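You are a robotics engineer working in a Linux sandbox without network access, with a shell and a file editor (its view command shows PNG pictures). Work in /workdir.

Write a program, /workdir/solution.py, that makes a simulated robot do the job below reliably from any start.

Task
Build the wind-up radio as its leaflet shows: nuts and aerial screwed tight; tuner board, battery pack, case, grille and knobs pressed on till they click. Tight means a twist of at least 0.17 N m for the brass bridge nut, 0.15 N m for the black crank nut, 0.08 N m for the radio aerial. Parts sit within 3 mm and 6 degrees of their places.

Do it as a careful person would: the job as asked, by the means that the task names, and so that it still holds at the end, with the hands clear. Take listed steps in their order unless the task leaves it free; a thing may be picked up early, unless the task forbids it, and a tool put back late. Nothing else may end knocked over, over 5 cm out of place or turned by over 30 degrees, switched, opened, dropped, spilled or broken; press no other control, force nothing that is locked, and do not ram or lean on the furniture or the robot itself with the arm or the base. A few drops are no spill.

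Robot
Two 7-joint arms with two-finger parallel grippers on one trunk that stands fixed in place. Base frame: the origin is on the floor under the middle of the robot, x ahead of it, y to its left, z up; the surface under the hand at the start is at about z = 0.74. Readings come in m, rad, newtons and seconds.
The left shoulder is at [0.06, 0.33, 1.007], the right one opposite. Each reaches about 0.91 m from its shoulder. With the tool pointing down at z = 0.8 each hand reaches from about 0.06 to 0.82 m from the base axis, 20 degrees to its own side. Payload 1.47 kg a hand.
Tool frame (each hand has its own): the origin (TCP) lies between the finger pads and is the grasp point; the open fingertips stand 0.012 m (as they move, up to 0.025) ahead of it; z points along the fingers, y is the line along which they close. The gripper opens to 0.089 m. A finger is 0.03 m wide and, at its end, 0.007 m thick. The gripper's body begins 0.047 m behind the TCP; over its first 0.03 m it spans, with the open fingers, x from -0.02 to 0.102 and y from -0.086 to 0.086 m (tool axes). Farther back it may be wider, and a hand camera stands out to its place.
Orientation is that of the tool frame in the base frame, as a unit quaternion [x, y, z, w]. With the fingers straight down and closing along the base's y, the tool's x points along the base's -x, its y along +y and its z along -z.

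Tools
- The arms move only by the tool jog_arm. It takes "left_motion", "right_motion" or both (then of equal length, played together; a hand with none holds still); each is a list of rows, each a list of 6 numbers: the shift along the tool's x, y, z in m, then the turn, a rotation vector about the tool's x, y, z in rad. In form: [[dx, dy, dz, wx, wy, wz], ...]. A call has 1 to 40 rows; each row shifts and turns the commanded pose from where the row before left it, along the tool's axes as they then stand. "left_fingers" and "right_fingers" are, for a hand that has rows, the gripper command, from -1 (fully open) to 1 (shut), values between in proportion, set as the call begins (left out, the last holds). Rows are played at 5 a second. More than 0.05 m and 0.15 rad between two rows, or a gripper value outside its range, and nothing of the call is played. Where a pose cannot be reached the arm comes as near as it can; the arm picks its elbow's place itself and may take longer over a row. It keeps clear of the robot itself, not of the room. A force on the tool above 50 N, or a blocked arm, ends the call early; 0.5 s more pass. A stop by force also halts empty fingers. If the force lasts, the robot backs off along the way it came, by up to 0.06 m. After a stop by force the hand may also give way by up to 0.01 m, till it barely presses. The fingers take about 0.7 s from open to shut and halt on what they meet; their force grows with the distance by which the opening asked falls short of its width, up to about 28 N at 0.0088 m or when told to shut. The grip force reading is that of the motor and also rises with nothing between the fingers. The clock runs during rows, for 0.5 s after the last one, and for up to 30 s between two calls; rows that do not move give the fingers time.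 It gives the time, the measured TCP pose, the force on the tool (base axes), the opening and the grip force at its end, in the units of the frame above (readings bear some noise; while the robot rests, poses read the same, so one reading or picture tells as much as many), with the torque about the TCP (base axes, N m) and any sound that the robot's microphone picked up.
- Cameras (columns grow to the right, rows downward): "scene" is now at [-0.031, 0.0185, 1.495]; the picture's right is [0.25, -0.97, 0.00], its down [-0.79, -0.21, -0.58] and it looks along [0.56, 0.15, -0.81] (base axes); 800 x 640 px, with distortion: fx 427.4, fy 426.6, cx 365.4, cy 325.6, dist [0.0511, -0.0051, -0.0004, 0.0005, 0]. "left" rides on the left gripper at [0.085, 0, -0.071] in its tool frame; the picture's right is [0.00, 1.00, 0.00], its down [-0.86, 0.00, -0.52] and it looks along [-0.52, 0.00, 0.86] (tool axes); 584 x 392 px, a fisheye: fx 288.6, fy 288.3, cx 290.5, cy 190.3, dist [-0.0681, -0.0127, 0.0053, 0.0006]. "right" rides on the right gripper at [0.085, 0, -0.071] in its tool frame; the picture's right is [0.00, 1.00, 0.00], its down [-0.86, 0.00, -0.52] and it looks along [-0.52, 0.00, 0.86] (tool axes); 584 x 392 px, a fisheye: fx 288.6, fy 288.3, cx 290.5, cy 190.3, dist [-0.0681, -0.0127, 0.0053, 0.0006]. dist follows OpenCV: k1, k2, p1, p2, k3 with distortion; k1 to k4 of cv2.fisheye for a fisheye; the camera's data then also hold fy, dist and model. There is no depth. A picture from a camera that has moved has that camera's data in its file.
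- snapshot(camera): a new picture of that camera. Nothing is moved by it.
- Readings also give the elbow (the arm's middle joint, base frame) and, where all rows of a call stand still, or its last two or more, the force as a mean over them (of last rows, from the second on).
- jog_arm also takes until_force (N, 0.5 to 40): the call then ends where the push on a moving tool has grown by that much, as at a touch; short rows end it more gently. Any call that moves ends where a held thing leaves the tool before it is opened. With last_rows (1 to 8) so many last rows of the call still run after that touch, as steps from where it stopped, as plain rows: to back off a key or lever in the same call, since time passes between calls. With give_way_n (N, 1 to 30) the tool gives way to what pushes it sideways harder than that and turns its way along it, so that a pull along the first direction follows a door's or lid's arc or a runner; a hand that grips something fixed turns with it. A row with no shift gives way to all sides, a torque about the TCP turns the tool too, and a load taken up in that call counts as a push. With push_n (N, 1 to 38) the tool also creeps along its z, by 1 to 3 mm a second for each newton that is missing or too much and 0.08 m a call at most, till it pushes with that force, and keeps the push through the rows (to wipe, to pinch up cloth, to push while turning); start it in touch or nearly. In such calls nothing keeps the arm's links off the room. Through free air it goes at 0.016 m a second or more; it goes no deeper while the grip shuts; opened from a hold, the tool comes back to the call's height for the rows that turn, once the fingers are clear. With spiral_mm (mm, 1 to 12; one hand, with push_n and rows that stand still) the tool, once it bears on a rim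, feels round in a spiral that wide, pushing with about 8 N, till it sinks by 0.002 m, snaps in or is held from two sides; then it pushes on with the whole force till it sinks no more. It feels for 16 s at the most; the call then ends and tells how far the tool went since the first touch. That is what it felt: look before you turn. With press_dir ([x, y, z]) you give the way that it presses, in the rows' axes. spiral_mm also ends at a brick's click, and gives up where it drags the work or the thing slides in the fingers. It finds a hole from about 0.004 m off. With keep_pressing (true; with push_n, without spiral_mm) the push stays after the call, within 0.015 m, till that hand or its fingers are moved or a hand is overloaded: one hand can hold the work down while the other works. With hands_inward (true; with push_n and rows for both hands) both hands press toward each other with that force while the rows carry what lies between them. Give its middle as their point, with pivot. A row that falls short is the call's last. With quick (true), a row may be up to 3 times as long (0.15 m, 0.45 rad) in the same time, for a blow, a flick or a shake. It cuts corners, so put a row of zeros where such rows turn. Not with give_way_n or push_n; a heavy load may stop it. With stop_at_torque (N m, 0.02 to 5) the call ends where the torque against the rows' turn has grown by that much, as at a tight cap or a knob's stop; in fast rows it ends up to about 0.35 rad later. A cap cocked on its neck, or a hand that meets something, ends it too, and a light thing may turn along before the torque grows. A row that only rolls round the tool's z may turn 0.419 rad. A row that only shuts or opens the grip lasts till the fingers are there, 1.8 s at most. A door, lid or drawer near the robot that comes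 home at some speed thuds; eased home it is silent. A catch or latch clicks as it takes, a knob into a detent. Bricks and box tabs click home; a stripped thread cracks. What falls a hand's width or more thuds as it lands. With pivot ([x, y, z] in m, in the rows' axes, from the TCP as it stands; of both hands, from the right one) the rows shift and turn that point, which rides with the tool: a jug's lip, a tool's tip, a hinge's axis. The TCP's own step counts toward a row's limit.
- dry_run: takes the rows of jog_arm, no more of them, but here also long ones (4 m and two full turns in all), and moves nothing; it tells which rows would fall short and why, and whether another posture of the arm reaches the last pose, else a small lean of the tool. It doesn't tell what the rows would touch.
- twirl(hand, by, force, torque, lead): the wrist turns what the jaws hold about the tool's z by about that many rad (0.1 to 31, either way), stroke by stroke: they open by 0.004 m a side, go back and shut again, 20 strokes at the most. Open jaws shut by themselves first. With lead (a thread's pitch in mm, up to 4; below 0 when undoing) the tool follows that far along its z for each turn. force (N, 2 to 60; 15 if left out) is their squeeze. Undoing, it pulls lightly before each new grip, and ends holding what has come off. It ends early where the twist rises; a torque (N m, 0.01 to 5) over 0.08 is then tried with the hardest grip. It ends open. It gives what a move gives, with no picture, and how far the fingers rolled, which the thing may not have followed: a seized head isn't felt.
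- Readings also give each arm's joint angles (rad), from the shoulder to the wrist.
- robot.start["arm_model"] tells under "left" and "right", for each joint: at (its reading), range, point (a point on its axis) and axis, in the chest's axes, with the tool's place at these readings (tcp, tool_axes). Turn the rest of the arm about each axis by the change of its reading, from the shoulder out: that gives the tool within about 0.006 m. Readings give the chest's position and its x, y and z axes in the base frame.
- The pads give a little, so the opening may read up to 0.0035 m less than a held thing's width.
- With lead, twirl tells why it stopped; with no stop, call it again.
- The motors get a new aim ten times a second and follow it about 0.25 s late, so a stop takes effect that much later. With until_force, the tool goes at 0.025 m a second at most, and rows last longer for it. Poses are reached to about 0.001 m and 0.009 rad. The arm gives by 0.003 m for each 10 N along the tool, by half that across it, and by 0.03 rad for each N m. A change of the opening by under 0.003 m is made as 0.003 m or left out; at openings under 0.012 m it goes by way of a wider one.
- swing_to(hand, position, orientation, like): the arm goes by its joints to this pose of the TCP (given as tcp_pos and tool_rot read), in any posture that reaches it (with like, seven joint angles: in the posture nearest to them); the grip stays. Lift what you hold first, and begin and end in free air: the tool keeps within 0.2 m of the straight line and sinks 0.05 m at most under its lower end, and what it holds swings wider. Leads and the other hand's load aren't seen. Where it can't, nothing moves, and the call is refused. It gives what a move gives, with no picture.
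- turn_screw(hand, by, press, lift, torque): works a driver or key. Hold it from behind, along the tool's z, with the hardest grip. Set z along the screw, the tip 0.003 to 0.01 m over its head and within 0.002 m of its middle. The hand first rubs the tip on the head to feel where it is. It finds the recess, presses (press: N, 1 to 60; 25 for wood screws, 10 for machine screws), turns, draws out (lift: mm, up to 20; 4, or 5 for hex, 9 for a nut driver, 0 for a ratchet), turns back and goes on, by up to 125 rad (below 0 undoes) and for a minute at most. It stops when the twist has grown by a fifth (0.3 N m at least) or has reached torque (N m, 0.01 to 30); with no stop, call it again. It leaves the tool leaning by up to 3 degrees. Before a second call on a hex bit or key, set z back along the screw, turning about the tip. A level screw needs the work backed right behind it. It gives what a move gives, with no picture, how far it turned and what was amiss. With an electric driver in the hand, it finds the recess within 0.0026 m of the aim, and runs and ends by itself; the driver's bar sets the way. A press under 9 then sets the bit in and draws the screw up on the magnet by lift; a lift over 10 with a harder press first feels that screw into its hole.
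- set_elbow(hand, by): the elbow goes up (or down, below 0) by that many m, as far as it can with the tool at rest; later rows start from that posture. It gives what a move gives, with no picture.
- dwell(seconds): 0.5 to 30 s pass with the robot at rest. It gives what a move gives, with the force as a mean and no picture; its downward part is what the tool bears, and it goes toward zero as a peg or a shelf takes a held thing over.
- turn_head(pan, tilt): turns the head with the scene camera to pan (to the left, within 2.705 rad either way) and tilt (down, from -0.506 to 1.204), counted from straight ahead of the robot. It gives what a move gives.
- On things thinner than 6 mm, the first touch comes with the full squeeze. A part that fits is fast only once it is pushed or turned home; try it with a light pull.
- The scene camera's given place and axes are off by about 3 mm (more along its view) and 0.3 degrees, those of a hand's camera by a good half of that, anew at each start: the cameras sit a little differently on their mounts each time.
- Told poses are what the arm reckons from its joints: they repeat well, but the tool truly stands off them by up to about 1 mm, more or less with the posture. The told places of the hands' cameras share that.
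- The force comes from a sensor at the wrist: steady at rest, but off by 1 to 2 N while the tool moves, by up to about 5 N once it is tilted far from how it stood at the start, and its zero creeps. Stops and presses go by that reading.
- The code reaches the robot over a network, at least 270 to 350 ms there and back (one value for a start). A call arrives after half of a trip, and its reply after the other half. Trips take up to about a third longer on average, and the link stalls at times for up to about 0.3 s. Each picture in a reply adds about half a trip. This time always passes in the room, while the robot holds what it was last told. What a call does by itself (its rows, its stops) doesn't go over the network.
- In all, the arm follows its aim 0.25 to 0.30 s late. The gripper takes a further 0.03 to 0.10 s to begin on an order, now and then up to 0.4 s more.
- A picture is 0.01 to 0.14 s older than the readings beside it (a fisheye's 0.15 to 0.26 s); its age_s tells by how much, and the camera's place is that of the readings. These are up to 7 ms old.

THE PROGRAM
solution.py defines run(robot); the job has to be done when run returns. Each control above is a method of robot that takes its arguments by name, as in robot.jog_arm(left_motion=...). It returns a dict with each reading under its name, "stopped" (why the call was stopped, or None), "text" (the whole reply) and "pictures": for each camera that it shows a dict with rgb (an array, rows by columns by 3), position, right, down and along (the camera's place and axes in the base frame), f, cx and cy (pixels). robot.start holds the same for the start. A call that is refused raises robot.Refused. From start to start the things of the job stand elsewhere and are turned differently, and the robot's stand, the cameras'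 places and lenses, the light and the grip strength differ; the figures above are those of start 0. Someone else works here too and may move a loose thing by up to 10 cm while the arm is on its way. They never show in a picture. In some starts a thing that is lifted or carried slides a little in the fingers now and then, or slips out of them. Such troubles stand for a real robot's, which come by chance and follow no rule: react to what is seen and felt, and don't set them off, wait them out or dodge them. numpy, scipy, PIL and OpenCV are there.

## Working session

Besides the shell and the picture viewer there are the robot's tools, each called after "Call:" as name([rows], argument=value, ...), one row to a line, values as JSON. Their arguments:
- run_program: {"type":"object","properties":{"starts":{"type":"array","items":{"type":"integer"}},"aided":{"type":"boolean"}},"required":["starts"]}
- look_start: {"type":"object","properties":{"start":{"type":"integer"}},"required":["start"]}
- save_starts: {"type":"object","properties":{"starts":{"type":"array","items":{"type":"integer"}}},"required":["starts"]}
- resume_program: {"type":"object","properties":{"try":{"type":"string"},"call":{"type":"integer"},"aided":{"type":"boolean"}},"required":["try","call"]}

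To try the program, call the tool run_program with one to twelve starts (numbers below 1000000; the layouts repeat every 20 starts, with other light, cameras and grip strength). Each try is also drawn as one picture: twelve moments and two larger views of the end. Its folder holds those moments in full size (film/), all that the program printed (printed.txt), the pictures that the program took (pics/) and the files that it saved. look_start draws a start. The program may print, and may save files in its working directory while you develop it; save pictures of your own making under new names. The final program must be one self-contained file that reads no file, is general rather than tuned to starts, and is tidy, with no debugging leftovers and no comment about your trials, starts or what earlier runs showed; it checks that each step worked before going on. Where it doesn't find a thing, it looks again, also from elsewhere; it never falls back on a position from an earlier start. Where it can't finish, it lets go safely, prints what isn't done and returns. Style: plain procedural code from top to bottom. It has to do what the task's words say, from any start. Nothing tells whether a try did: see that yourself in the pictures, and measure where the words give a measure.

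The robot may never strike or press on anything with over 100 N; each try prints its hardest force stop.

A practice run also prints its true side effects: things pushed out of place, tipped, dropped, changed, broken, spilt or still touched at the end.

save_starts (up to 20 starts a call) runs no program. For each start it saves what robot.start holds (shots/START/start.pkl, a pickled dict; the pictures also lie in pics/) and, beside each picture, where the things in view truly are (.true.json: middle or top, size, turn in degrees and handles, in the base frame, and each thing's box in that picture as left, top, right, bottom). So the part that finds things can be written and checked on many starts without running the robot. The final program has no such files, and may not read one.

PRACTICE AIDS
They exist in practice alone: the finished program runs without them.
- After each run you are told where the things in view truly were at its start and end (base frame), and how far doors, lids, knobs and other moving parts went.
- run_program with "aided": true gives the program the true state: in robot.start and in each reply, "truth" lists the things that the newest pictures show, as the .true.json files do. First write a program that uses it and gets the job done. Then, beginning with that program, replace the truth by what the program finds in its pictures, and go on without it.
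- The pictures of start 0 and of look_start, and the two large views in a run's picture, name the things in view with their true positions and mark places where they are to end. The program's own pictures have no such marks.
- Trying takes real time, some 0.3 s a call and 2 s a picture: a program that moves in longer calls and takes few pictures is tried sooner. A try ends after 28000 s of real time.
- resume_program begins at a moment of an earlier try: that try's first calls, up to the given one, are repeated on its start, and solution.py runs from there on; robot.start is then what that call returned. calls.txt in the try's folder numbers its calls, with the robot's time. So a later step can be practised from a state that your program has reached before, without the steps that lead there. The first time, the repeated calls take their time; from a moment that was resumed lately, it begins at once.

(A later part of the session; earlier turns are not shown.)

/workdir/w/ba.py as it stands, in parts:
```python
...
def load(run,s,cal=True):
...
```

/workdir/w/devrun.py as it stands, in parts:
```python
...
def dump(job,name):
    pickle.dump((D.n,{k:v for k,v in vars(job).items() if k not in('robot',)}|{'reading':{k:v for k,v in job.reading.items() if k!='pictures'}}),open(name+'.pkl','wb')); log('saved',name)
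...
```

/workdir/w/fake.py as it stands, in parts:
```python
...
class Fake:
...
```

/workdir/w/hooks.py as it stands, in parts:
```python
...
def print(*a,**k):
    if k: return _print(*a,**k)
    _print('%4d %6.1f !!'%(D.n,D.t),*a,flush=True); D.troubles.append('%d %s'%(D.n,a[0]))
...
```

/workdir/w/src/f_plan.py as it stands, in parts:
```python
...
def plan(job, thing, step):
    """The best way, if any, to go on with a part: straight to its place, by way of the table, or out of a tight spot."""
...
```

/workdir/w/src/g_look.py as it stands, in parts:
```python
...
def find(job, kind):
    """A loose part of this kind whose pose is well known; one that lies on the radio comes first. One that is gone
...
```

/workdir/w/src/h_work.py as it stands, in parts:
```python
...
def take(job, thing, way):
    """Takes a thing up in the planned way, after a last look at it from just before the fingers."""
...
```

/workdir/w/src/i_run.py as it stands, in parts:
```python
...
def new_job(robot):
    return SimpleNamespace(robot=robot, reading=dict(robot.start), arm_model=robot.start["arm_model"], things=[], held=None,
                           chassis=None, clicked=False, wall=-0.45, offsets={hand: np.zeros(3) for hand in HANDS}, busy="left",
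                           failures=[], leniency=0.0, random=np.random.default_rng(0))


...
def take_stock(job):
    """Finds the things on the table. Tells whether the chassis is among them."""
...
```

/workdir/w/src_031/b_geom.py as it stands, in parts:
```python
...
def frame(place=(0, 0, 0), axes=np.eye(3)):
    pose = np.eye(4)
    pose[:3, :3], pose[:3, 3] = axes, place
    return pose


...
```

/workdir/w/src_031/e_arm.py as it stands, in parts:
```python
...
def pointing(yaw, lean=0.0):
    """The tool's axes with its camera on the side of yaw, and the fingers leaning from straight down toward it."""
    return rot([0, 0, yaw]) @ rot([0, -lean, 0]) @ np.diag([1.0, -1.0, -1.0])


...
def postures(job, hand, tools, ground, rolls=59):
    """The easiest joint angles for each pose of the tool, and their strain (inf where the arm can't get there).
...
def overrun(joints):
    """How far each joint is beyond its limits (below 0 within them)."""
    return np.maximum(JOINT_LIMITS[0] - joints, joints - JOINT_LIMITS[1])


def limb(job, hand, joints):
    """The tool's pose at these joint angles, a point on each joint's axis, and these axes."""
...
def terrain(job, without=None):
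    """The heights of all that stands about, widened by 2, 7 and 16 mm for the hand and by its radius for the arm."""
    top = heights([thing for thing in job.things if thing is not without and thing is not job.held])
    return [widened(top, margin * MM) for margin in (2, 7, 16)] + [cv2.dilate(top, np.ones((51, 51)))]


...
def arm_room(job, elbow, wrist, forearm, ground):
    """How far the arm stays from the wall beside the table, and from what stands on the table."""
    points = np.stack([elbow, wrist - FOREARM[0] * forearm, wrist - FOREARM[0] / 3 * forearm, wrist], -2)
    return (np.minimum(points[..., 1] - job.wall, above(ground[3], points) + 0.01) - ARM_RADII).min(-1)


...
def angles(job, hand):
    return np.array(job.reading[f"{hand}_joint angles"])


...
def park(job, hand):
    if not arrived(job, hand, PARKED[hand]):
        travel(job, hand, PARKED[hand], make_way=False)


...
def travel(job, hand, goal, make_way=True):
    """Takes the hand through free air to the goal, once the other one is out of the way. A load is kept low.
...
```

```bash
cd /workdir/w; grep -H REFUSED ../runs/033*/log.txt | sed 's/.*start//; s/.log.txt://; s/REFUSED swing_to it found no way there; nothing moved//' | tr -s ' ' | cut -c1-230 | head -50; sed -n '/^ 760 /,/^ 772 /p' ../runs/033_start229/log.txt | cut -c1-140
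```

```text
222 307 587.0 left [ 0.01 -0.3 -0.35 2.01 -2.22 -0.97 1.78] [-1.55 0.3 1.09 2.08 -0.75 0.46 -0.04] [0.47 0.28 1.19] [0.58 0.62 0.96] [ 0.96 -0.04 0.21 -0.17]
222 308 587.0 left [ 0.01 -0.3 -0.35 2.01 -2.22 -0.97 1.78] [ 0.06 -0.25 -0.06 2.28 -0.44 0.63 0.42] [0.47 0.28 1.19] [0.56 0.37 1.04] [ 0.96 0.06 0.26 -0.11]
222 309 587.0 left [ 0.01 -0.3 -0.35 2.01 -2.22 -0.97 1.78] [ 0.14 -0.11 -0.06 2.14 -0.44 0.63 0.68] [0.47 0.28 1.19] [0.61 0.32 1.05] [ 0.95 0.14 0.28 -0.07]
222 310 587.0 left [ 0.01 -0.3 -0.35 2.01 -2.22 -0.97 1.78] [ 0.35 -0.27 -0.03 2.38 -0.01 1.03 0.15] [0.47 0.28 1.19] [0.42 0.21 0.95] [ 1. -0.08 0. 0. ]
222 311 587.0 left [ 0.01 -0.3 -0.35 2.01 -2.22 -0.97 1.78] [ 0.01 0.04 -0.12 1.94 -0.55 0.57 0.73] [0.47 0.28 1.19] [0.67 0.43 1.08] [ 0.91 0.21 0.33 -0.11]
226 805 1438.3 left [-1.3 -0.66 0.9 2.49 -2.59 -1.17 1.4 ] [ 1.35 -0.29 -0.85 2.27 -0.98 0.51 -0.27] [0.28 0.32 0.94] [0.56 0.11 1.05] [ 0.7 -0.62 0.31 -0.2 ]
226 806 1438.3 left [-1.3 -0.66 0.9 2.49 -2.59 -1.17 1.4 ] [-0.14 -0.29 0.14 2.39 -0.39 0.68 0.27] [0.28 0.32 0.94] [0.53 0.37 1. ] [ 0.97 0. 0.2 -0.14]
226 809 1448.5 left [-2.87 -0.82 2.47 1.07 -2.66 -1.4 -3.04] [-0.68 -0.54 0.78 1.58 -1.72 -0.35 -1.98] [0.57 0.35 0.94] [ 0.47 -0.03 1.46] [0.45 0.47 0.21 0.73]
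226 810 1448.5 left [-2.87 -0.82 2.47 1.07 -2.66 -1.4 -3.04] [-1.37 -0.34 1.23 1.62 -1.2 -0.07 -1.44] [0.57 0.35 0.94] [0.68 0.2 1.41] [-0.08 0.68 -0.04 0.73]
226 811 1448.5 left [-2.87 -0.82 2.47 1.07 -2.66 -1.4 -3.04] [-1.2 -0.47 1.15 1.75 -1.19 -0.08 -1.4 ] [0.57 0.35 0.94] [0.65 0.13 1.36] [-0.05 0.7 -0.05 0.71]
227 45 108.2 left [-2.17 -0.7 1.08 2.39 -2.48 -1.22 0.5 ] [-0.03 0.09 0.35 1.86 -0.7 0.18 -0.38] [0.27 0.47 0.94] [0.69 0.11 1.17] [ 0.69 -0.52 0.45 -0.22]
227 46 108.2 left [-2.17 -0.7 1.08 2.39 -2.48 -1.22 0.5 ] [-0.27 -0.3 0.17 2.37 -0.37 0.67 0.14] [0.27 0.47 0.94] [0.52 0.41 1.01] [ 0.97 -0.01 0.19 -0.16]
227 47 108.2 left [-2.17 -0.7 1.08 2.39 -2.48 -1.22 0.5 ] [-0.39 -0.14 0.23 2.21 -0.37 0.67 -0.29] [0.27 0.47 0.94] [0.57 0.45 1.02] [ 0.95 -0.18 0.15 -0.19]
227 48 108.2 left [-2.17 -0.7 1.08 2.39 -2.48 -1.22 0.5 ] [-0.1 -0.1 0.08 2.13 -0.49 0.57 -0.1 ] [0.27 0.47 0.94] [0.62 0.38 1.05] [ 0.93 -0.2 0.24 -0.2 ]
227 51 118.7 left [-2.64 -0.49 2.42 1.61 -2.8 -1.18 -3.05] [-0.17 0.16 0.75 1.63 -0.79 0.19 -1.44] [0.49 0.33 0.94] [ 0.65 -0.04 1.28] [-0.21 0.78 -0.39 0.44]
227 604 1112.2 left [ 0.13 -0.5 0.01 2.59 -2.83 -0.84 -0.97] [ 1.37 0.34 -0.57 1.9 -0.72 1.42 1.97] [0.27 0.23 0.94] [0.48 0.11 0.96] [ 0.8 0.38 0.36 -0.29]
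227 607 1120.6 left [-2.07 -0.94 1.48 1.88 -2.2 -1.46 2.34] [ 0.12 -0.08 0.19 1.82 -1.08 0.5 2.42] [0.45 0.3 0.95] [0.67 0.18 1.26] [0.64 0.52 0.49 0.28]
227 608 1120.6 left [-2.07 -0.94 1.48 1.88 -2.2 -1.46 2.34] [-0.14 -0.31 0.24 2.07 -0.67 0.28 0.83] [0.45 0.3 0.95] [0.62 0.26 1.26] [ 0.83 0.06 0.55 -0.03]
227 612 1132.0 left [-2.55 -0.56 2.26 1.55 -2.7 -1.24 -2.5 ] [-0.07 0.06 0.5 1.69 -1.28 0.59 0.49] [0.5 0.33 0.95] [0.69 0.12 1.25] [ 0.75 -0.3 0.5 -0.3 ]
227 615 1135.0 left [-2.28 -0.28 2.28 1.86 -2.9 -1.1 -2.78] [ 0.23 0.22 0.37 1.81 -1.23 0.79 0.64] [0.43 0.27 0.95] [0.66 0.07 1.07] [ 0.83 -0.31 0.38 -0.28]
229 762 1367.6 left [ 1.23 -0.7 -0.72 2.58 2.27 -0.66 -2.05] [-1.26 -0.76 0.61 2.42 1.17 1.23 -2.34] [0.4 0.27 0.95] [0.48 0.41 1.08] [ 0.75 -0.55 0.36 -0.09]
229 765 1370.5 left [ 2.24 -0.67 -1.68 1.8 2.45 -1.32 -2.41] [ 0.06 -0.72 -0.31 2.09 1.64 0.27 -2.44] [0.45 0.3 0.96] [0.47 0.5 1.44] [ 0.58 -0.21 0.75 -0.23]
229 769 1376.3 left [ 0.52 -0.76 -0.65 1.9 1.73 -0.08 -2.44] [-1.01 -0.77 0.35 2.17 1.22 1.05 -2.47] [0.46 0.62 1.43] [0.49 0.4 1.3 ] [ 0.6 -0.59 0.45 -0.3 ]
229 770 1376.3 left [ 0.52 -0.76 -0.65 1.9 1.73 -0.08 -2.44] [ 0.3 -0.38 -0.13 2.26 0.35 0.84 0.77] [0.46 0.62 1.43] [0.51 0.2 1.08] [0.89 0.37 0.1 0.24]
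229 771 1376.3 left [ 0.52 -0.76 -0.65 1.9 1.73 -0.08 -2.44] [ 0.12 -0.28 -0.05 2.21 0.27 0.89 -0.88] [0.46 0.62 1.43] [0.52 0.26 1.05] [ 0.9 -0.39 0.19 0.05]
 760 1365.6  . jog_arm left motion=3 [396.6 266.7 805.4] F [0.2, 0.1, -0.8] Tz -0.02 w39.3 
 760 1365.6 ==== end red gear True 53s
 761 1367.6  . jog_arm left motion=4 [396.5 266.1 951.7] F [0.6, 0.2, -0.8] Tz -0.03 w39.3 
 762 1367.6 REFUSED swing_to it found no way there; nothing moved left [ 1.23 -0.7  -0.72  2.58  2.27 -0.66 -2.05] [-1.26 -0.76  0.61  2.42 
 764 1370.5  . jog_arm left motion=7 [450.8 300.5 960.3] F [0.6, 0.1, -0.1] Tz 0.0 w39.3 
 765 1370.5 REFUSED swing_to it found no way there; nothing moved left [ 2.24 -0.67 -1.68  1.8   2.45 -1.32 -2.41] [ 0.06 -0.72 -0.31  2.09 
 767 1373.0  . jog_arm left motion=4 [499.1 348.5 958.8] F [0.4, 0.0, -0.1] Tz 0.01 w39.3 
 768 1376.3  . swing_to left  [ 463.   619.4 1428.6] F [-0.2, 0.9, -2.0] Tz -0.13 w39.3 
 769 1376.3 REFUSED swing_to it found no way there; nothing moved left [ 0.52 -0.76 -0.65  1.9   1.73 -0.08 -2.44] [-1.01 -0.77  0.35  2.17 
 770 1376.3 REFUSED swing_to it found no way there; nothing moved left [ 0.52 -0.76 -0.65  1.9   1.73 -0.08 -2.44] [ 0.3  -0.38 -0.13  2.26 
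 771 1376.3 REFUSED swing_to it found no way there; nothing moved left [ 0.52 -0.76 -0.65  1.9   1.73 -0.08 -2.44] [ 0.12 -0.28 -0.05  2.21 
 771 1376.3 noputback the hand found no way
 772 1378.9  . jog_arm left motion=1 fingers=-1.0 [ 463.4  619.6 1428.3] F [-0.3, 0.9, -1.3] Tz -0.14 w88.8 heard: thud, thud, thud
```

```bash
cd /workdir/w; cat > t78.py <<'E'
from fake import *
st=pickle.load(open('../shots/233/start.pkl','rb'))
print({k:v for k,v in st.items() if 'joint' in k or 'tcp' in k or 'chest' in k or 'elbow' in k})
R=SimpleNamespace(start=st); job=new_job(R); job.robot=Fake(job)
for h in HANDS:
    g=terrain(job); j=angles(job,h)
    _,p,a=limb(job,h,j); print(h,j*MIRRORED[h],overrun(j*MIRRORED[h]).max(),arm_room(job,p[3],p[5],a[4]*MIRRORED[h][4],g))
    try: park(job,h); print('parked',job.robot.log)
    except Trouble as e: print(e)
E
python3 t78.py
```

```text
{'left_tcp_pos': [0.3895, 0.0447, 1.076], 'left_joint angles': [0.585, -0.148, 0.119, 1.888, 0.017, 1.4, -2.442], 'left_elbow': [0.063, 0.3203, 1.3041], 'right_tcp_pos': [0.4941, -0.3531, 1.0296], 'right_joint angles': [-1.251, -0.335, 1.051, 2.012, 0.3, 1.312, 2.838], 'right_elbow': [0.0812, -0.2469, 1.292], 'chest position': [-0.0, -0.0001, 1.007], 'chest axes': [[1.0, 0.0, 0.0], [0.0, 1.0, 0.0], [0.0, 0.0, 1.0]]}
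left [-0.58 -0.15 -0.12  1.89 -0.02  1.4   2.44] -0.508 0.46324972040332363
parked ['S']
right [-1.25 -0.34  1.05  2.01  0.3   1.31  2.84] -0.1120000000000001 0.03934189340846407
the hand found no way
```

```bash
cd /workdir/w; python3 - <<'E'
import pickle
st=pickle.load(open('../shots/233/start.pkl','rb'))
print(st['arm_model']['left']['range'],st['arm_model']['right']['range'])
E
cat > exp.py <<'E'
CASES=[([0.01,-0.3,-0.35,2.01,-2.22,-0.97,1.78],[0.06,-0.25,-0.06,2.28,-0.44,0.63,0.42]),
([-1.3,-0.66,0.9,2.49,-2.59,-1.17,1.4],[-0.14,-0.29,0.14,2.39,-0.39,0.68,0.27]),
([0.13,-0.5,0.01,2.59,-2.83,-0.84,-0.97],[1.37,0.34,-0.57,1.9,-0.72,1.42,1.97]),
([-2.17,-0.7,1.08,2.39,-2.48,-1.22,0.5],[-0.27,-0.3,0.17,2.37,-0.37,0.67,0.14]),
([1.23,-0.7,-0.72,2.58,2.27,-0.66,-2.05],[-1.26,-0.74,0.61,2.42,1.17,1.23,-2.34])]
def go(job,j):
    T=limb(job,'left',np.array(j))[0]
    try: act(job,'swing_to',hand='left',position=T[:3,3].tolist(),orientation=Rotation.from_matrix(T[:3,:3]).as_quat().tolist(),like=list(map(float,j)))
    except job.robot.Refused: return 'X'
    d=np.abs(angles(job,'left')-j).max(); return '.' if d<.15 else '(%.1f)'%d
def experiment(robot):
    job=new_job(robot); park(job,'right')
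    for a,b in CASES:
        a,b=np.array(a),np.array(b)
        s=''.join(go(job,j) for j in np.linspace(angles(job,'left'),b,7)[1:] if limb(job,'left',j)[0][2,3]>.9)
        s+=' in '+''.join(go(job,j) for j in np.linspace(b,a,9)[1:]); here=angles(job,'left')
        s+=' out '
        for share in (1,.75,.5,.25,.12):
            r=go(job,here+share*(b-here)); s+=r
            if r!='X': break
        s+=' '+''.join(go(job,j) for j in np.linspace(angles(job,'left'),b,5)[1:])
        say(s,here.round(2))
E
```

```text
[[-3.05433, 3.05433], [-2.02458, 2.05949], [-3.05433, 3.05433], [-0.05236, 3.15905], [-3.05433, 3.05433], [-1.65806, 3.10669], [-3.05433, 3.05433]] [[-3.05433, 3.05433], [-2.02458, 2.05949], [-3.05433, 3.05433], [-0.05236, 3.15905], [-3.05433, 3.05433], [-1.65806, 3.10669], [-3.05433, 3.05433]]
```

Call:
run_program(starts=[221])

```text
start 221: the program ran to its end; ended at 138 s after 96 calls; force stops 0; side effects: none; picture: runs/035_start221/film.png
truly, at the start (base frame, m): radio chassis middle [0.52, 0.05, 0.796], turned -90.0 degrees; spring drum middle [0.683, -0.384, 0.78], turned -126.0 degrees; cream gear middle [0.65, 0.015, 0.757], turned -48.0 degrees; red gear middle [0.658, -0.204, 0.753], turned -84.0 degrees; small dynamo middle [0.67, -0.089, 0.756], turned -49.0 degrees; white spacer middle [0.569, -0.183, 0.771], turned -22.0 degrees; white spacer middle [0.493, -0.387, 0.771], turned 156.0 degrees; blue gear bridge middle [0.481, -0.267, 0.769], turned -86.0 degrees; small loudspeaker middle [0.358, -0.326, 0.764], turned 5.0 degrees; yellow crank middle [0.386, -0.001, 0.755], turned -100.0 degrees; brass bridge nut middle [0.338, -0.242, 0.747], turned 74.0 degrees; brass bridge nut middle [0.454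, -0.111, 0.747], turned 24.0 degrees; tuner board middle [0.38, 0.174, 0.749], turned -116.0 degrees; green battery pack middle [0.301, 0.175, 0.747], turned 83.0 degrees; teal radio case middle [0.465, 0.309, 0.779], turned 1.0 degrees; speaker grille middle [0.408, 0.462, 0.747], turned 133.0 degrees
truly, at the end (base frame, m): radio chassis middle [0.52, 0.05, 0.796], turned -90.0 degrees; spring drum middle [0.683, -0.384, 0.78], turned -126.0 degrees; cream gear middle [0.65, 0.015, 0.757], turned -48.0 degrees; red gear middle [0.658, -0.204, 0.753], turned -84.0 degrees; small dynamo middle [0.67, -0.089, 0.756], turned -49.0 degrees; white spacer middle [0.569, -0.183, 0.771], turned -22.0 degrees; white spacer middle [0.493, -0.387, 0.771], turned 156.0 degrees; blue gear bridge middle [0.481, -0.267, 0.769], turned -86.0 degrees; small loudspeaker middle [0.358, -0.326, 0.764], turned 5.0 degrees; yellow crank middle [0.386, -0.001, 0.755], turned -100.0 degrees; brass bridge nut middle [0.338, -0.242, 0.747], turned 74.0 degrees; brass bridge nut middle [0.454, -0.111, 0.747], turned 24.0 degrees; tuner board middle [0.38, 0.174, 0.749], turned -116.0 degrees; green battery pack middle [0.301, 0.175, 0.747], turned 83.0 degrees; teal radio case middle [0.465, 0.309, 0.779], turned 1.0 degrees; speaker grille middle [0.408, 0.462, 0.747], turned 133.0 degrees
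...... in ........ out . .... [-0.03 -0.3  -0.32  2.02 -2.2  -0.98  1.76]
...... in ........ out . .... [-1.28 -0.65  0.88  2.5  -2.6  -1.16  1.4 ]
..(0.2)... in ........ out . .... [ 0.11 -0.5   0.02  2.59 -2.82 -0.84 -0.99]
..(0.2)... in ........ out . .... [-2.14 -0.67  1.07  2.39 -2.5  -1.2   0.53]
...... in .....(0.2).. out . .... [ 1.22 -0.7  -0.72  2.58  2.27 -0.65 -2.05]
```

```bash
cd /workdir/w; cat > exp.py <<'E'
CASES=[([0.01,-0.3,-0.35,2.01,-2.22,-0.97,1.78],[0.06,-0.25,-0.06,2.28,-0.44,0.63,0.42]),
([-1.3,-0.66,0.9,2.49,-2.59,-1.17,1.4],[-0.14,-0.29,0.14,2.39,-0.39,0.68,0.27]),
([0.13,-0.5,0.01,2.59,-2.83,-0.84,-0.97],[1.37,0.34,-0.57,1.9,-0.72,1.42,1.97]),
([-2.17,-0.7,1.08,2.39,-2.48,-1.22,0.5],[-0.27,-0.3,0.17,2.37,-0.37,0.67,0.14]),
([1.23,-0.7,-0.72,2.58,2.27,-0.66,-2.05],[-1.26,-0.74,0.61,2.42,1.17,1.23,-2.34])]
REC=[]
def go(job,j):
    T=limb(job,'left',np.array(j))[0]; a=angles(job,'left')
    try: act(job,'swing_to',hand='left',position=T[:3,3].tolist(),orientation=Rotation.from_matrix(T[:3,:3]).as_quat().tolist(),like=list(map(float,j)))
    except job.robot.Refused: REC.append((a,j,None)); return 'X'
    REC.append((a,j,angles(job,'left'))); d=np.abs(angles(job,'left')-j).max(); return '.' if d<.15 else '(%.1f)'%d
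def experiment(robot):
    job=new_job(robot); take_stock(job); st=STEPS[15]; t=find(job,'grille')
    job.failures=[('right',np.eye(4))]*30; w=plan(job,t,st); take(job,t,w); say(w.hand)
    travel(job,'left',frame([.45,.3,1.05],pointing(0)))
    try:
      for a,b in CASES:
        a,b=np.array(a),np.array(b)
        s=''.join(go(job,j) for j in np.linspace(angles(job,'left'),b,7)[1:] if limb(job,'left',j)[0][2,3]>.92)
        s+=' in '+''.join(go(job,j) for j in np.linspace(b,a,9)[1:]); here=angles(job,'left')
        s+=' out '
        for share in (1,.85,.7,.55,.4,.25,.12):
            r=go(job,here+share*(b-here)); s+=r
            if r!='X': break
        s+=' '+''.join(go(job,j) for j in np.linspace(angles(job,'left'),b,5)[1:])
        say(s,here.round(2))
      rng=np.random.default_rng(0); g=terrain(job); s=''
      while len(s)<70:
        T=frame(rng.uniform([.3,.1,1.0],[.6,.5,1.15]),pointing(rng.uniform(-3.1,3.1),rng.uniform(-1,1)))
        (j,),(c,)=postures(job,'left',T[None],g)
        if c<7 and min(limb(job,'left',q)[0][2,3] for q in np.linspace(angles(job,'left'),j,11))>.93: s+=go(job,j)[0]
      say(s)
    finally: pickle.dump(REC,open('rec.pkl','wb')); dump(job,'end')
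E
```

```text
(no output)
```

Call:
run_program(starts=[221])

```text
start 221: the program ran to its end; ended at 464 s after 231 calls; force stops 0; side effects: wr grille is still touched; picture: runs/036_start221/film.png
truly, at the start (base frame, m): radio chassis middle [0.52, 0.05, 0.796], turned -90.0 degrees; spring drum middle [0.683, -0.384, 0.78], turned -126.0 degrees; cream gear middle [0.65, 0.015, 0.757], turned -48.0 degrees; red gear middle [0.658, -0.204, 0.753], turned -84.0 degrees; small dynamo middle [0.67, -0.089, 0.756], turned -49.0 degrees; white spacer middle [0.569, -0.183, 0.771], turned -22.0 degrees; white spacer middle [0.493, -0.387, 0.771], turned 156.0 degrees; blue gear bridge middle [0.481, -0.267, 0.769], turned -86.0 degrees; small loudspeaker middle [0.358, -0.326, 0.764], turned 5.0 degrees; yellow crank middle [0.386, -0.001, 0.755], turned -100.0 degrees; brass bridge nut middle [0.338, -0.242, 0.747], turned 74.0 degrees; brass bridge nut middle [0.454, -0.111, 0.747], turned 24.0 degrees; tuner board middle [0.38, 0.174, 0.749], turned -116.0 degrees; green battery pack middle [0.301, 0.175, 0.747], turned 83.0 degrees; teal radio case middle [0.465, 0.309, 0.779], turned 1.0 degrees; speaker grille middle [0.408, 0.462, 0.747], turned 133.0 degrees
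truly, at the end (base frame, m): radio chassis middle [0.52, 0.05, 0.796], turned -90.0 degrees; spring drum middle [0.683, -0.384, 0.78], turned -126.0 degrees; cream gear middle [0.65, 0.015, 0.757], turned -48.0 degrees; red gear middle [0.658, -0.204, 0.753], turned -84.0 degrees; small dynamo middle [0.67, -0.089, 0.756], turned -49.0 degrees; white spacer middle [0.569, -0.183, 0.771], turned -22.0 degrees; white spacer middle [0.493, -0.387, 0.771], turned 156.0 degrees; blue gear bridge middle [0.481, -0.267, 0.769], turned -86.0 degrees; small loudspeaker middle [0.358, -0.326, 0.764], turned 5.0 degrees; yellow crank middle [0.386, -0.001, 0.755], turned -100.0 degrees; brass bridge nut middle [0.338, -0.242, 0.747], turned 74.0 degrees; brass bridge nut middle [0.454, -0.111, 0.747], turned 24.0 degrees; tuner board middle [0.38, 0.174, 0.749], turned -116.0 degrees; green battery pack middle [0.301, 0.175, 0.747], turned 83.0 degrees; teal radio case middle [0.465, 0.309, 0.779], turned 1.0 degrees; speaker grille middle [0.349, 0.401, 0.996], turned -24.0 degrees
left
...... in ........ out XXXXX. .... [-0.05 -0.3  -0.31  2.02 -2.2  -0.98  1.76]
...... in ........ out XXXX. .... [-1.29 -0.65  0.89  2.49 -2.6  -1.16  1.42]
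..(0.2)... in ........ out XXXXX. XXXX [ 0.12 -0.5   0.02  2.59 -2.82 -0.84 -0.97]
...... in ........ out XXXX. .... [-2.15 -0.67  1.07  2.39 -2.5  -1.2   0.52]
...... in ........ out XXXXX. .... [ 1.23 -0.69 -0.72  2.58  2.27 -0.66 -2.05]
..........(....X.....X....................X......X..........X........X
```

```bash
cd /workdir/w; wc -l src/*.py; cat src/e_arm.py
```

```text
   124 src/a_models.py
   164 src/b_geom.py
   116 src/c_fit.py
   398 src/d_find.py
   362 src/e_arm.py
   316 src/f_plan.py
   229 src/g_look.py
   465 src/h_work.py
   120 src/i_run.py
  2294 total


# ---------------------------------------------------------------------------------------------------- the arms

HANDS = ("left", "right")
SHOULDERS = {"left": np.array([0.06, 0.33, 1.007]), "right": np.array([0.06, -0.33, 1.007])}
MIRRORED = {"left": np.array([-1, 1, -1, 1, -1, 1, -1]), "right": np.ones(7)}
JOINT_LIMITS = np.array([[-2.95, -0.75, -2.95, 0.1, -2.95, -1.55, -2.95], [2.95, 1.95, 2.95, 3.0, 2.95, 3.0, 2.95]])
UPPER_ARM, FOREARM, WRIST = (0.293, 0.0525), (0.3425, 0.0775), (0.2469, 0.076)
ARM_RADII = np.array([0.1, 0.09, 0.08, 0.08])
NEAREST_WALL = -0.44
OPEN = 0.0888
GAP = 5 * MM


class Trouble(Exception):
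    """Something didn't go as planned, so that the program has to look and plan afresh."""


def pointing(yaw, lean=0.0):
    """The tool's axes with its camera on the side of yaw, and the fingers leaning from straight down toward it."""
    return rot([0, 0, yaw]) @ rot([0, -lean, 0]) @ np.diag([1.0, -1.0, -1.0])


def dot(first, second):
    return np.einsum("...i,...i->...", first, second)


def excess(first, second):
    return np.maximum(first - second, 0)


def postures(job, hand, tools, ground, rolls=59):
    """The easiest joint angles for each pose of the tool, and their strain (inf where the arm can't get there).

    For each angle of the last joint the others follow in closed form."""
    roll = np.linspace(-2.9, 2.9, rolls)
    x, y, z, place = (tools[:, None, :3, i] for i in range(4))
    crank = np.sin(roll)[:, None] * y - np.cos(roll)[:, None] * x
    hinge = np.cross(z, crank)
    reach = place + WRIST[1] * crank - WRIST[0] * z - SHOULDERS[hand]
    span, way = length(reach), unit(reach)
    upper, lower = np.hypot(*UPPER_ARM), np.hypot(*FOREARM)
    bend = np.arccos(np.clip((span ** 2 - upper ** 2 - lower ** 2) / (2 * upper * lower), -1, 1))
    rise = np.arctan2(lower * np.sin(bend), upper + lower * np.cos(bend))
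    first = rise + np.arctan2(*UPPER_ARM[::-1])
    second = bend - rise + np.arctan2(*FOREARM[::-1])
    across = hinge - dot(way, hinge)[..., None] * way
    swivel = -dot(way, hinge) / (np.tan(second) * length(across) + 1e-12)
    below = np.cross(way, unit(across))
    below *= np.where(below[..., 2:] > 0, -1, 1) * np.sqrt(1 - np.clip(swivel, -1, 1) ** 2)[..., None]
    inward = np.clip(swivel, -1, 1)[..., None] * unit(across) + below
    pivot = np.cross(way, inward)
    upper_axis = np.cos(first)[..., None] * way - np.sin(first)[..., None] * inward
    lower_axis = np.cos(second)[..., None] * way + np.sin(second)[..., None] * inward
    twist = np.arctan2(pivot[..., 2], -np.cross(pivot, upper_axis)[..., 2])
    side = np.where(np.abs(twist) > np.pi / 2, -1, 1)
    joints = np.stack([np.arctan2(side * upper_axis[..., 1], side * upper_axis[..., 0]),
                       side * np.arccos(np.clip(upper_axis[..., 2], -1, 1)), np.arctan(np.tan(twist)), first + second,
                       np.arctan2(-dot(hinge, np.cross(pivot, lower_axis)), dot(hinge, pivot)),
                       np.arctan2(-dot(crank, lower_axis), dot(z, lower_axis)), roll + 0 * span], -1)
    elbow = SHOULDERS[hand] + upper * (np.cos(rise)[..., None] * way - np.sin(rise)[..., None] * inward)
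    wrist = SHOULDERS[hand] + reach
    apart = np.minimum(length((wrist - SHOULDERS[hand] * [1, -1, 1])[..., :2]) - 0.22,
                       length(wrist[..., :2] + [0.05, 0]) - 0.15)
    room = arm_room(job, elbow, wrist, lower_axis, ground)
    possible = (np.abs(swivel) < 1) & (span < upper + lower - 0.012) & (apart > 0) & (room > 0) & (overrun(joints) < 0).all(-1)
    strain = (2 * pivot[..., 2] ** 2 + 0.15 * joints[..., 4] ** 2 + 1.5 * excess(np.abs(joints[..., 4]), 1.3)
              + 2 * np.clip(-joints[..., 5], 0, 0.5) + 6 * excess(np.abs(roll), 2.4) ** 2 + (excess(span, 0.595) / 0.025) ** 2
              + (excess(0.3, span) / 0.05) ** 2 + 80 * excess(0.015, room) + 50 * excess(0.08, apart))
    strain = np.where(possible, strain, np.inf)
    return joints[np.arange(len(tools)), strain.argmin(1)] * MIRRORED[hand], strain.min(1)


def overrun(joints):
    """How far each joint is beyond its limits (below 0 within them)."""
    return np.maximum(JOINT_LIMITS[0] - joints, joints - JOINT_LIMITS[1])


def limb(job, hand, joints):
    """The tool's pose at these joint angles, a point on each joint's axis, and these axes."""
    model = job.arm_model[hand]
    moved, points, axes = frame(job.reading["chest position"]), [], []
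    for point, axis, change in zip(np.array(model["point"]), unit(np.array(model["axis"])), joints - model["at"]):
        points.append(carry(moved, point))
        axes.append(moved[:3, :3] @ axis)
        moved = moved @ turned(np.eye(4), axis * change, point)
    return moved @ frame(model["tcp"], np.transpose(model["tool_axes"])), np.array(points), np.array(axes)


def track(job, hand, joints, poses):
    """The angles that the joints go through, from these on, as the tool follows the poses. The arm makes each step
    with the least motion, sparing the joints that are near their ends, so its elbow wanders."""
    way = [np.array(joints)]
    for pose in np.repeat(poses, 2, 0):
        here, points, axes = limb(job, hand, way[-1])
        ease = 1 / (1 + np.array([4, 0, 4, 0, 4, 0, 4]) * excess(np.abs(way[-1]), 2.2) ** 2)
        slopes = np.hstack([np.cross(axes, here[:3, 3] - points), axes]).T * ease
        error = np.concatenate([(pose - here)[:3, 3], rotvec(pose @ inverse(here))])
        way.append(way[-1] + ease * (slopes.T @ np.linalg.solve(slopes @ slopes.T + 1e-4 * np.eye(6), error)))
    return np.array(way[::2])


def terrain(job, without=None):
    """The heights of all that stands about, widened by 2, 7 and 16 mm for the hand and by its radius for the arm."""
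    top = heights([thing for thing in job.things if thing is not without and thing is not job.held])
    return [widened(top, margin * MM) for margin in (2, 7, 16)] + [cv2.dilate(top, np.ones((51, 51)))]


def above(field, points):
    return points[..., 2] - field[cells(points)]


def arm_room(job, elbow, wrist, forearm, ground):
    """How far the arm stays from the wall beside the table, and from what stands on the table."""
    points = np.stack([elbow, wrist - FOREARM[0] * forearm, wrist - FOREARM[0] / 3 * forearm, wrist], -2)
    return (np.minimum(points[..., 1] - job.wall, above(ground[3], points) + 0.01) - ARM_RADII).min(-1)


def passable(job, hand, way, ground):
    """Whether the arm can go through these joint angles without coming too near anything or its joints' ends, or
    nearer than it began."""
    _, points, axes = map(np.array, zip(*(limb(job, hand, joints) for joints in way)))
    room = arm_room(job, points[:, 3], points[:, 5], axes[:, 4] * MIRRORED[hand][4], ground)
    beyond = overrun(way * MIRRORED[hand])
    return room.min() > min(room[0], 0) - 4 * MM and (beyond < excess(beyond[0], 0) + 0.08).all()


def lattice(solids, step):
    """Points all over the faces of these blocks."""
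    points = []
    for _, x, y, z0, z1, a, b, _ in solids:
        low, high = np.array([x - a, y - b, z0]), np.array([x + a, y + b, z1])
        grid = np.stack(np.meshgrid(*(np.linspace(0, 1, int(size / step) + 2) for size in high - low)), -1).reshape(-1, 3)
        points.append(low + grid[(grid % 1 == 0).any(1)] * (high - low))
    return np.concatenate(points)


@functools.cache
def hand_points(width, gap=GAP):
    """Points on the fingers, from where they hold this width to where they have let it go, and on the rest of the hand."""
    half, tip, gap = width / MM / 2, tip_reach(width) / MM, gap / MM
    tips = [solid for side in (-1, 1) for solid in (
        block("black", 29.4, 7.8 + gap, tip - 38, tip, y=side * (half + 3.9 + gap / 2)),
        block("black", 20, 0, tip - 38, tip - 13, y=side * (half + gap + 12.5)))]
    rest = [block("black", 24, 2 * (half + gap + 20), -47, tip - 40), block("black", 24, 2 * (half + gap + 50), -80, tip - 55),
            block("white", 42, 106, -110, -47), block("white", 78, 104, -170, -110), block("white", 90, 90, -250, -170),
            block("black", 20, 28, -125, -75, x=-48), block("black", 36, 46, -110, -57, x=84),
            block("black", 46, 40, -170, -90, x=43)]
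    rest = lattice(rest, 14 * MM)
    return lattice(tips, 6.5 * MM), rest[(np.abs(rest[:, 1]) > width / 2) | (rest[:, 2] < -46 * MM)]


def skin(solids):
    """Points on the solids' edges, and all over their flat faces."""
    return np.concatenate([edges(solids, 10 * MM)[0], *(lattice([solid], 20 * MM) for solid in solids if solid[0])])


SKINS = {kind: skin(solids) for kind, solids in SHAPES.items()}


def placed(poses, points):
    return points @ poses[:, :3, :3].transpose(0, 2, 1) + poses[:, None, :3, 3]


def crowding(job, tools, width, ground, gap=GAP):
    """For each pose of the tool, how near the hand comes to other things: 0 if not at all, inf if it would touch."""
    tips, rest = (placed(tools, points) for points in hand_points(width, gap))
    touching = (above(ground[0], tips).min(1) < 0.9 * MM) | (above(ground[1], rest).min(1) < 4 * MM)
    return np.where(touching | (rest[..., 1].min(1) < job.wall + 0.015), np.inf,
                    0.8 * (above(ground[1], tips).min(1) < 0) + 0.3 * (above(ground[2], tips).min(1) < 0)
                    + 0.6 * (above(ground[2], rest).min(1) < 9 * MM))


def act(job, control, **arguments):
    """Works one of the robot's controls and notes the readings."""
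    job.reading.update(getattr(job.robot, control)(**arguments))
    for sound in re.findall(r"\b(snap|click|pop)\b", job.reading["text"]):
        job.clicked = sound != "pop"
    if "right forearm leant" in job.reading["text"]:
        job.wall = min(job.wall + 0.015, NEAREST_WALL)
    if job.held and opening(job, job.held.hand) < job.held.width / 2:
        thing, job.held = job.held, None
        pose = tool(job, thing.hand) @ thing.in_hand
        thing.pose, thing.sure = raised(pose, TABLE - bottom(thing.kind, pose)), False
        raise Trouble(f"the {thing.kind} slipped out of the fingers")


def tool(job, hand):
    return frame(job.reading[f"{hand}_tcp_pos"], Rotation.from_quat(job.reading[f"{hand}_tool_rot"]).as_matrix())


def angles(job, hand):
    return np.array(job.reading[f"{hand}_joint angles"])


def opening(job, hand):
    return job.reading[f"{hand}_grip_width"]


def straight(start, end, step=0.04, yaw=0.0, turn=0.13):
    """Poses on the straight way from start to end, without the start, at most a step and a turn apart. Of the whole
    turn, yaw is made about the vertical."""
    way, rest = (end - start)[:3, 3], rotvec(rot(-yaw * UP) @ end[:3, :3] @ start[:3, :3].T)
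    count = int(max(length(way) / step, length(rest + yaw * UP) / turn)) + 1
    return [frame(start[:3, 3] + share * way, rot(share * yaw * UP) @ rot(share * rest) @ start[:3, :3])
            for share in np.arange(1, count + 1) / count]


def jog_rows(start, poses):
    steps = [inverse(before) @ after for before, after in zip([start, *poses], poses)]
    return np.array([[*step[:3, 3], *rotvec(step)] for step in steps]).tolist()


def follow(job, hand, start, poses, width=None, **options):
    """Moves the hand, which stands at start, through the poses; width sets the fingers as it begins."""
    if width is not None:
        options[f"{hand}_fingers"] = float(np.clip(1 - 2 * width / OPEN, -1, 1))
    for first in range(0, len(poses), 40):
        act(job, "jog_arm", **{f"{hand}_motion": jog_rows(start, poses)[first:first + 40]}, **options)
        if job.reading["stopped"]:
            return False
    return True


def move(job, hand, goal, step=0.04, **options):
    """Moves the hand straight to the pose. Tells whether nothing stopped it."""
    return follow(job, hand, tool(job, hand), straight(tool(job, hand), goal, step), **options)


def set_fingers(job, hand, width):
    follow(job, hand, np.eye(4), [np.eye(4)], width)


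def in_reach(job, hand, start, poses):
    return "short" not in job.robot.dry_run(**{f"{hand}_motion": jog_rows(start, poses)})["text"]


def arrived(job, hand, goal):
    error = inverse(goal) @ tool(job, hand)
    return length(error[:3, 3]) < 6 * MM and length(rotvec(error)) < 0.05


def outline(job, hand, tools):
    """Points on the hand and its load at these poses of the tool."""
    points = [*hand_points(round(opening(job, hand), 2), 0.0)]
    if job.held and job.held.hand == hand:
        points.append(carry(job.held.in_hand, SKINS[job.held.kind]))
    return placed(np.array(tools), np.concatenate(points))


def headroom(job, hand, tools, ground):
    """How far the hand and its load stay above everything at these poses of the tool (0 if they come near the wall)."""
    points = outline(job, hand, tools)
    return above(ground[2], points).min() * (points[..., 1].min() > job.wall + 0.012)


def glide(job, hand, goal, ground):
    """Takes the hand up, straight across as low as is clear, and down to the goal. Tells whether the arm can."""
    here = tool(job, hand)
    turn = (goal @ inverse(here))[:2, :2]
    shortest = np.arctan2(turn[1, 0] - turn[0, 1], np.trace(turn))
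    for yaw in (shortest, shortest - np.copysign(2 * np.pi, shortest)):
        for height in min(here[2, 3], goal[2, 3]) + np.arange(0, 0.3, 0.015):
            start, end = (raised(pose, max(height - pose[2, 3], 0)) for pose in (here, goal))
            way = [start, *straight(start, end, yaw=yaw)]
            if headroom(job, hand, way, ground) > 0.012:
                break
        else:
            continue
        way = straight(here, start) + way[1:] + straight(end, goal)
        if (max(pose[2, 2] for pose in way) < -0.3 and passable(job, hand, track(job, hand, angles(job, hand), way), ground)
                and in_reach(job, hand, here, way[:-1][::len(way) // 39 + 1] + way[-1:])):
            follow(job, hand, here, way)
            return arrived(job, hand, goal)
    return False


def perch(job, hand, pose, extra, ground):
    """The pose raised till the hand may sink in a swing and still pass over the parts, and drawn in to be in reach."""
    tops = [carry(thing.pose, HULLS[thing.kind])[:, 2].max() for thing in job.things if thing.kind != "leaflet"]
    rise = max(max(tops, default=TABLE) + 0.06 - outline(job, hand, [pose])[..., 2].min(), 0) + extra
    inward, shares = unit((SHOULDERS[hand] - pose[:3, 3]) * [1, 1, 0]), np.linspace(0, 0.9, 7)
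    poses = np.array([shifted(pose, rise * (UP + share * inward)) for share in shares])
    return poses[(np.minimum(postures(job, hand, poses, ground)[1], 99) + 3 * shares).argmin()]


def legs(tools):
    """The numbers of the poses at which a swing through these poses is broken, so that each leg is nearly straight."""
    places, ends = tools[:, :3, 3], [0]
    for last in range(2, len(places)):
        leg = places[ends[-1]:last + 1]
        stray = length(leg[:, None] - np.linspace(leg[0], leg[-1], 20)).min(1).max()
        if stray > 0.16 or leg[:, 2].min() < leg[[0, -1], 2].min() - 0.035:
            ends.append(last - 1)
    return ends[1:] + [len(places) - 1]


def ascent(pose, top):
    """Poses on the way from a pose to its perch: straight up at first, then slanting."""
    halfway = raised(pose, (top - pose)[2, 3] / 2)
    return straight(pose, halfway) + straight(halfway, top)


def swing(job, hand, goal, ground):
    """Takes the hand up till the way is clear, by its joints over the goal, and down to it."""
    here = tool(job, hand)
    (final,), (strain,) = postures(job, hand, goal[None], ground, 233)
    for extra in np.arange(0, 0.25, 0.04) if np.isfinite(strain) else []:
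        start, end = (perch(job, hand, pose, extra * (pose[2, 3] < 1.1), ground) for pose in (here, goal))
        up, down = track(job, hand, angles(job, hand), ascent(here, start)), track(job, hand, final, ascent(goal, end))[::-1]
        way = np.linspace(up[-1], down[0], 21)
        tools = np.array([limb(job, hand, joints)[0] for joints in way])
        if headroom(job, hand, tools, ground) > 0.04 and passable(job, hand, np.concatenate([up, way, down]), ground):
            break
    else:
        return False
    if not arrived(job, hand, start):
        follow(job, hand, here, ascent(here, start))
    tools[-1] = end
    try:
        for number in legs(tools):
            act(job, "swing_to", hand=hand, position=tools[number, :3, 3].tolist(),
                orientation=Rotation.from_matrix(tools[number, :3, :3]).as_quat().tolist(), like=way[number].tolist())
            if job.reading["stopped"] or np.abs(angles(job, hand) - way[number]).max() > 0.6:
                return False
    except job.robot.Refused:
        return False
    return arrived(job, hand, goal) or arrived(job, hand, end) and glide(job, hand, goal, ground)


PARKED = {"left": frame([0.2, 0.6, 1.12], pointing(1.1)), "right": frame([0.44, -0.31, 1.35], pointing(0, 0.75))}
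READY = {"left": np.array([0.45, 0.3, TABLE]), "right": np.array([0.45, -0.18, TABLE])}


def park(job, hand):
    if not arrived(job, hand, PARKED[hand]):
        travel(job, hand, PARKED[hand], make_way=False)


def wayside(job, hand, ground, scatter):
    """A pose in free air before the robot, from which the hand gets to most places; with scatter, one near it."""
    shift, yaw = scatter * job.random.uniform([-0.03, -0.15, 0], [0.15, 0.05, 0]), scatter * job.random.uniform(-1.5, 1.5)
    pose = frame(READY[hand] + shift * [1, 1 if hand == "left" else -1, 1], pointing(yaw))
    return perch(job, hand, pose, 0 if job.held else 0.12, ground)


def travel(job, hand, goal, make_way=True):
    """Takes the hand through free air to the goal, once the other one is out of the way. A load is kept low.

    If there is no direct way, it tries from other places."""
    if make_way:
        park(job, HANDS[hand == "left"])
        job.busy = hand
    ground = terrain(job)
    near = length((goal - tool(job, hand))[:3, 3]) < 0.12 and length(rotvec(goal @ inverse(tool(job, hand)))) < 0.6
    ways = (glide, swing) if near or job.held else (swing, glide)
    for attempt in range(5 if np.isfinite(postures(job, hand, goal[None], ground)[1][0]) else 1):
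        stops = [wayside(job, hand, ground, attempt > 1), goal] if attempt else [goal]
        if all(any(way(job, hand, stop, ground) for way in ways) for stop in stops):
            return
    raise Trouble("the hand found no way")
```

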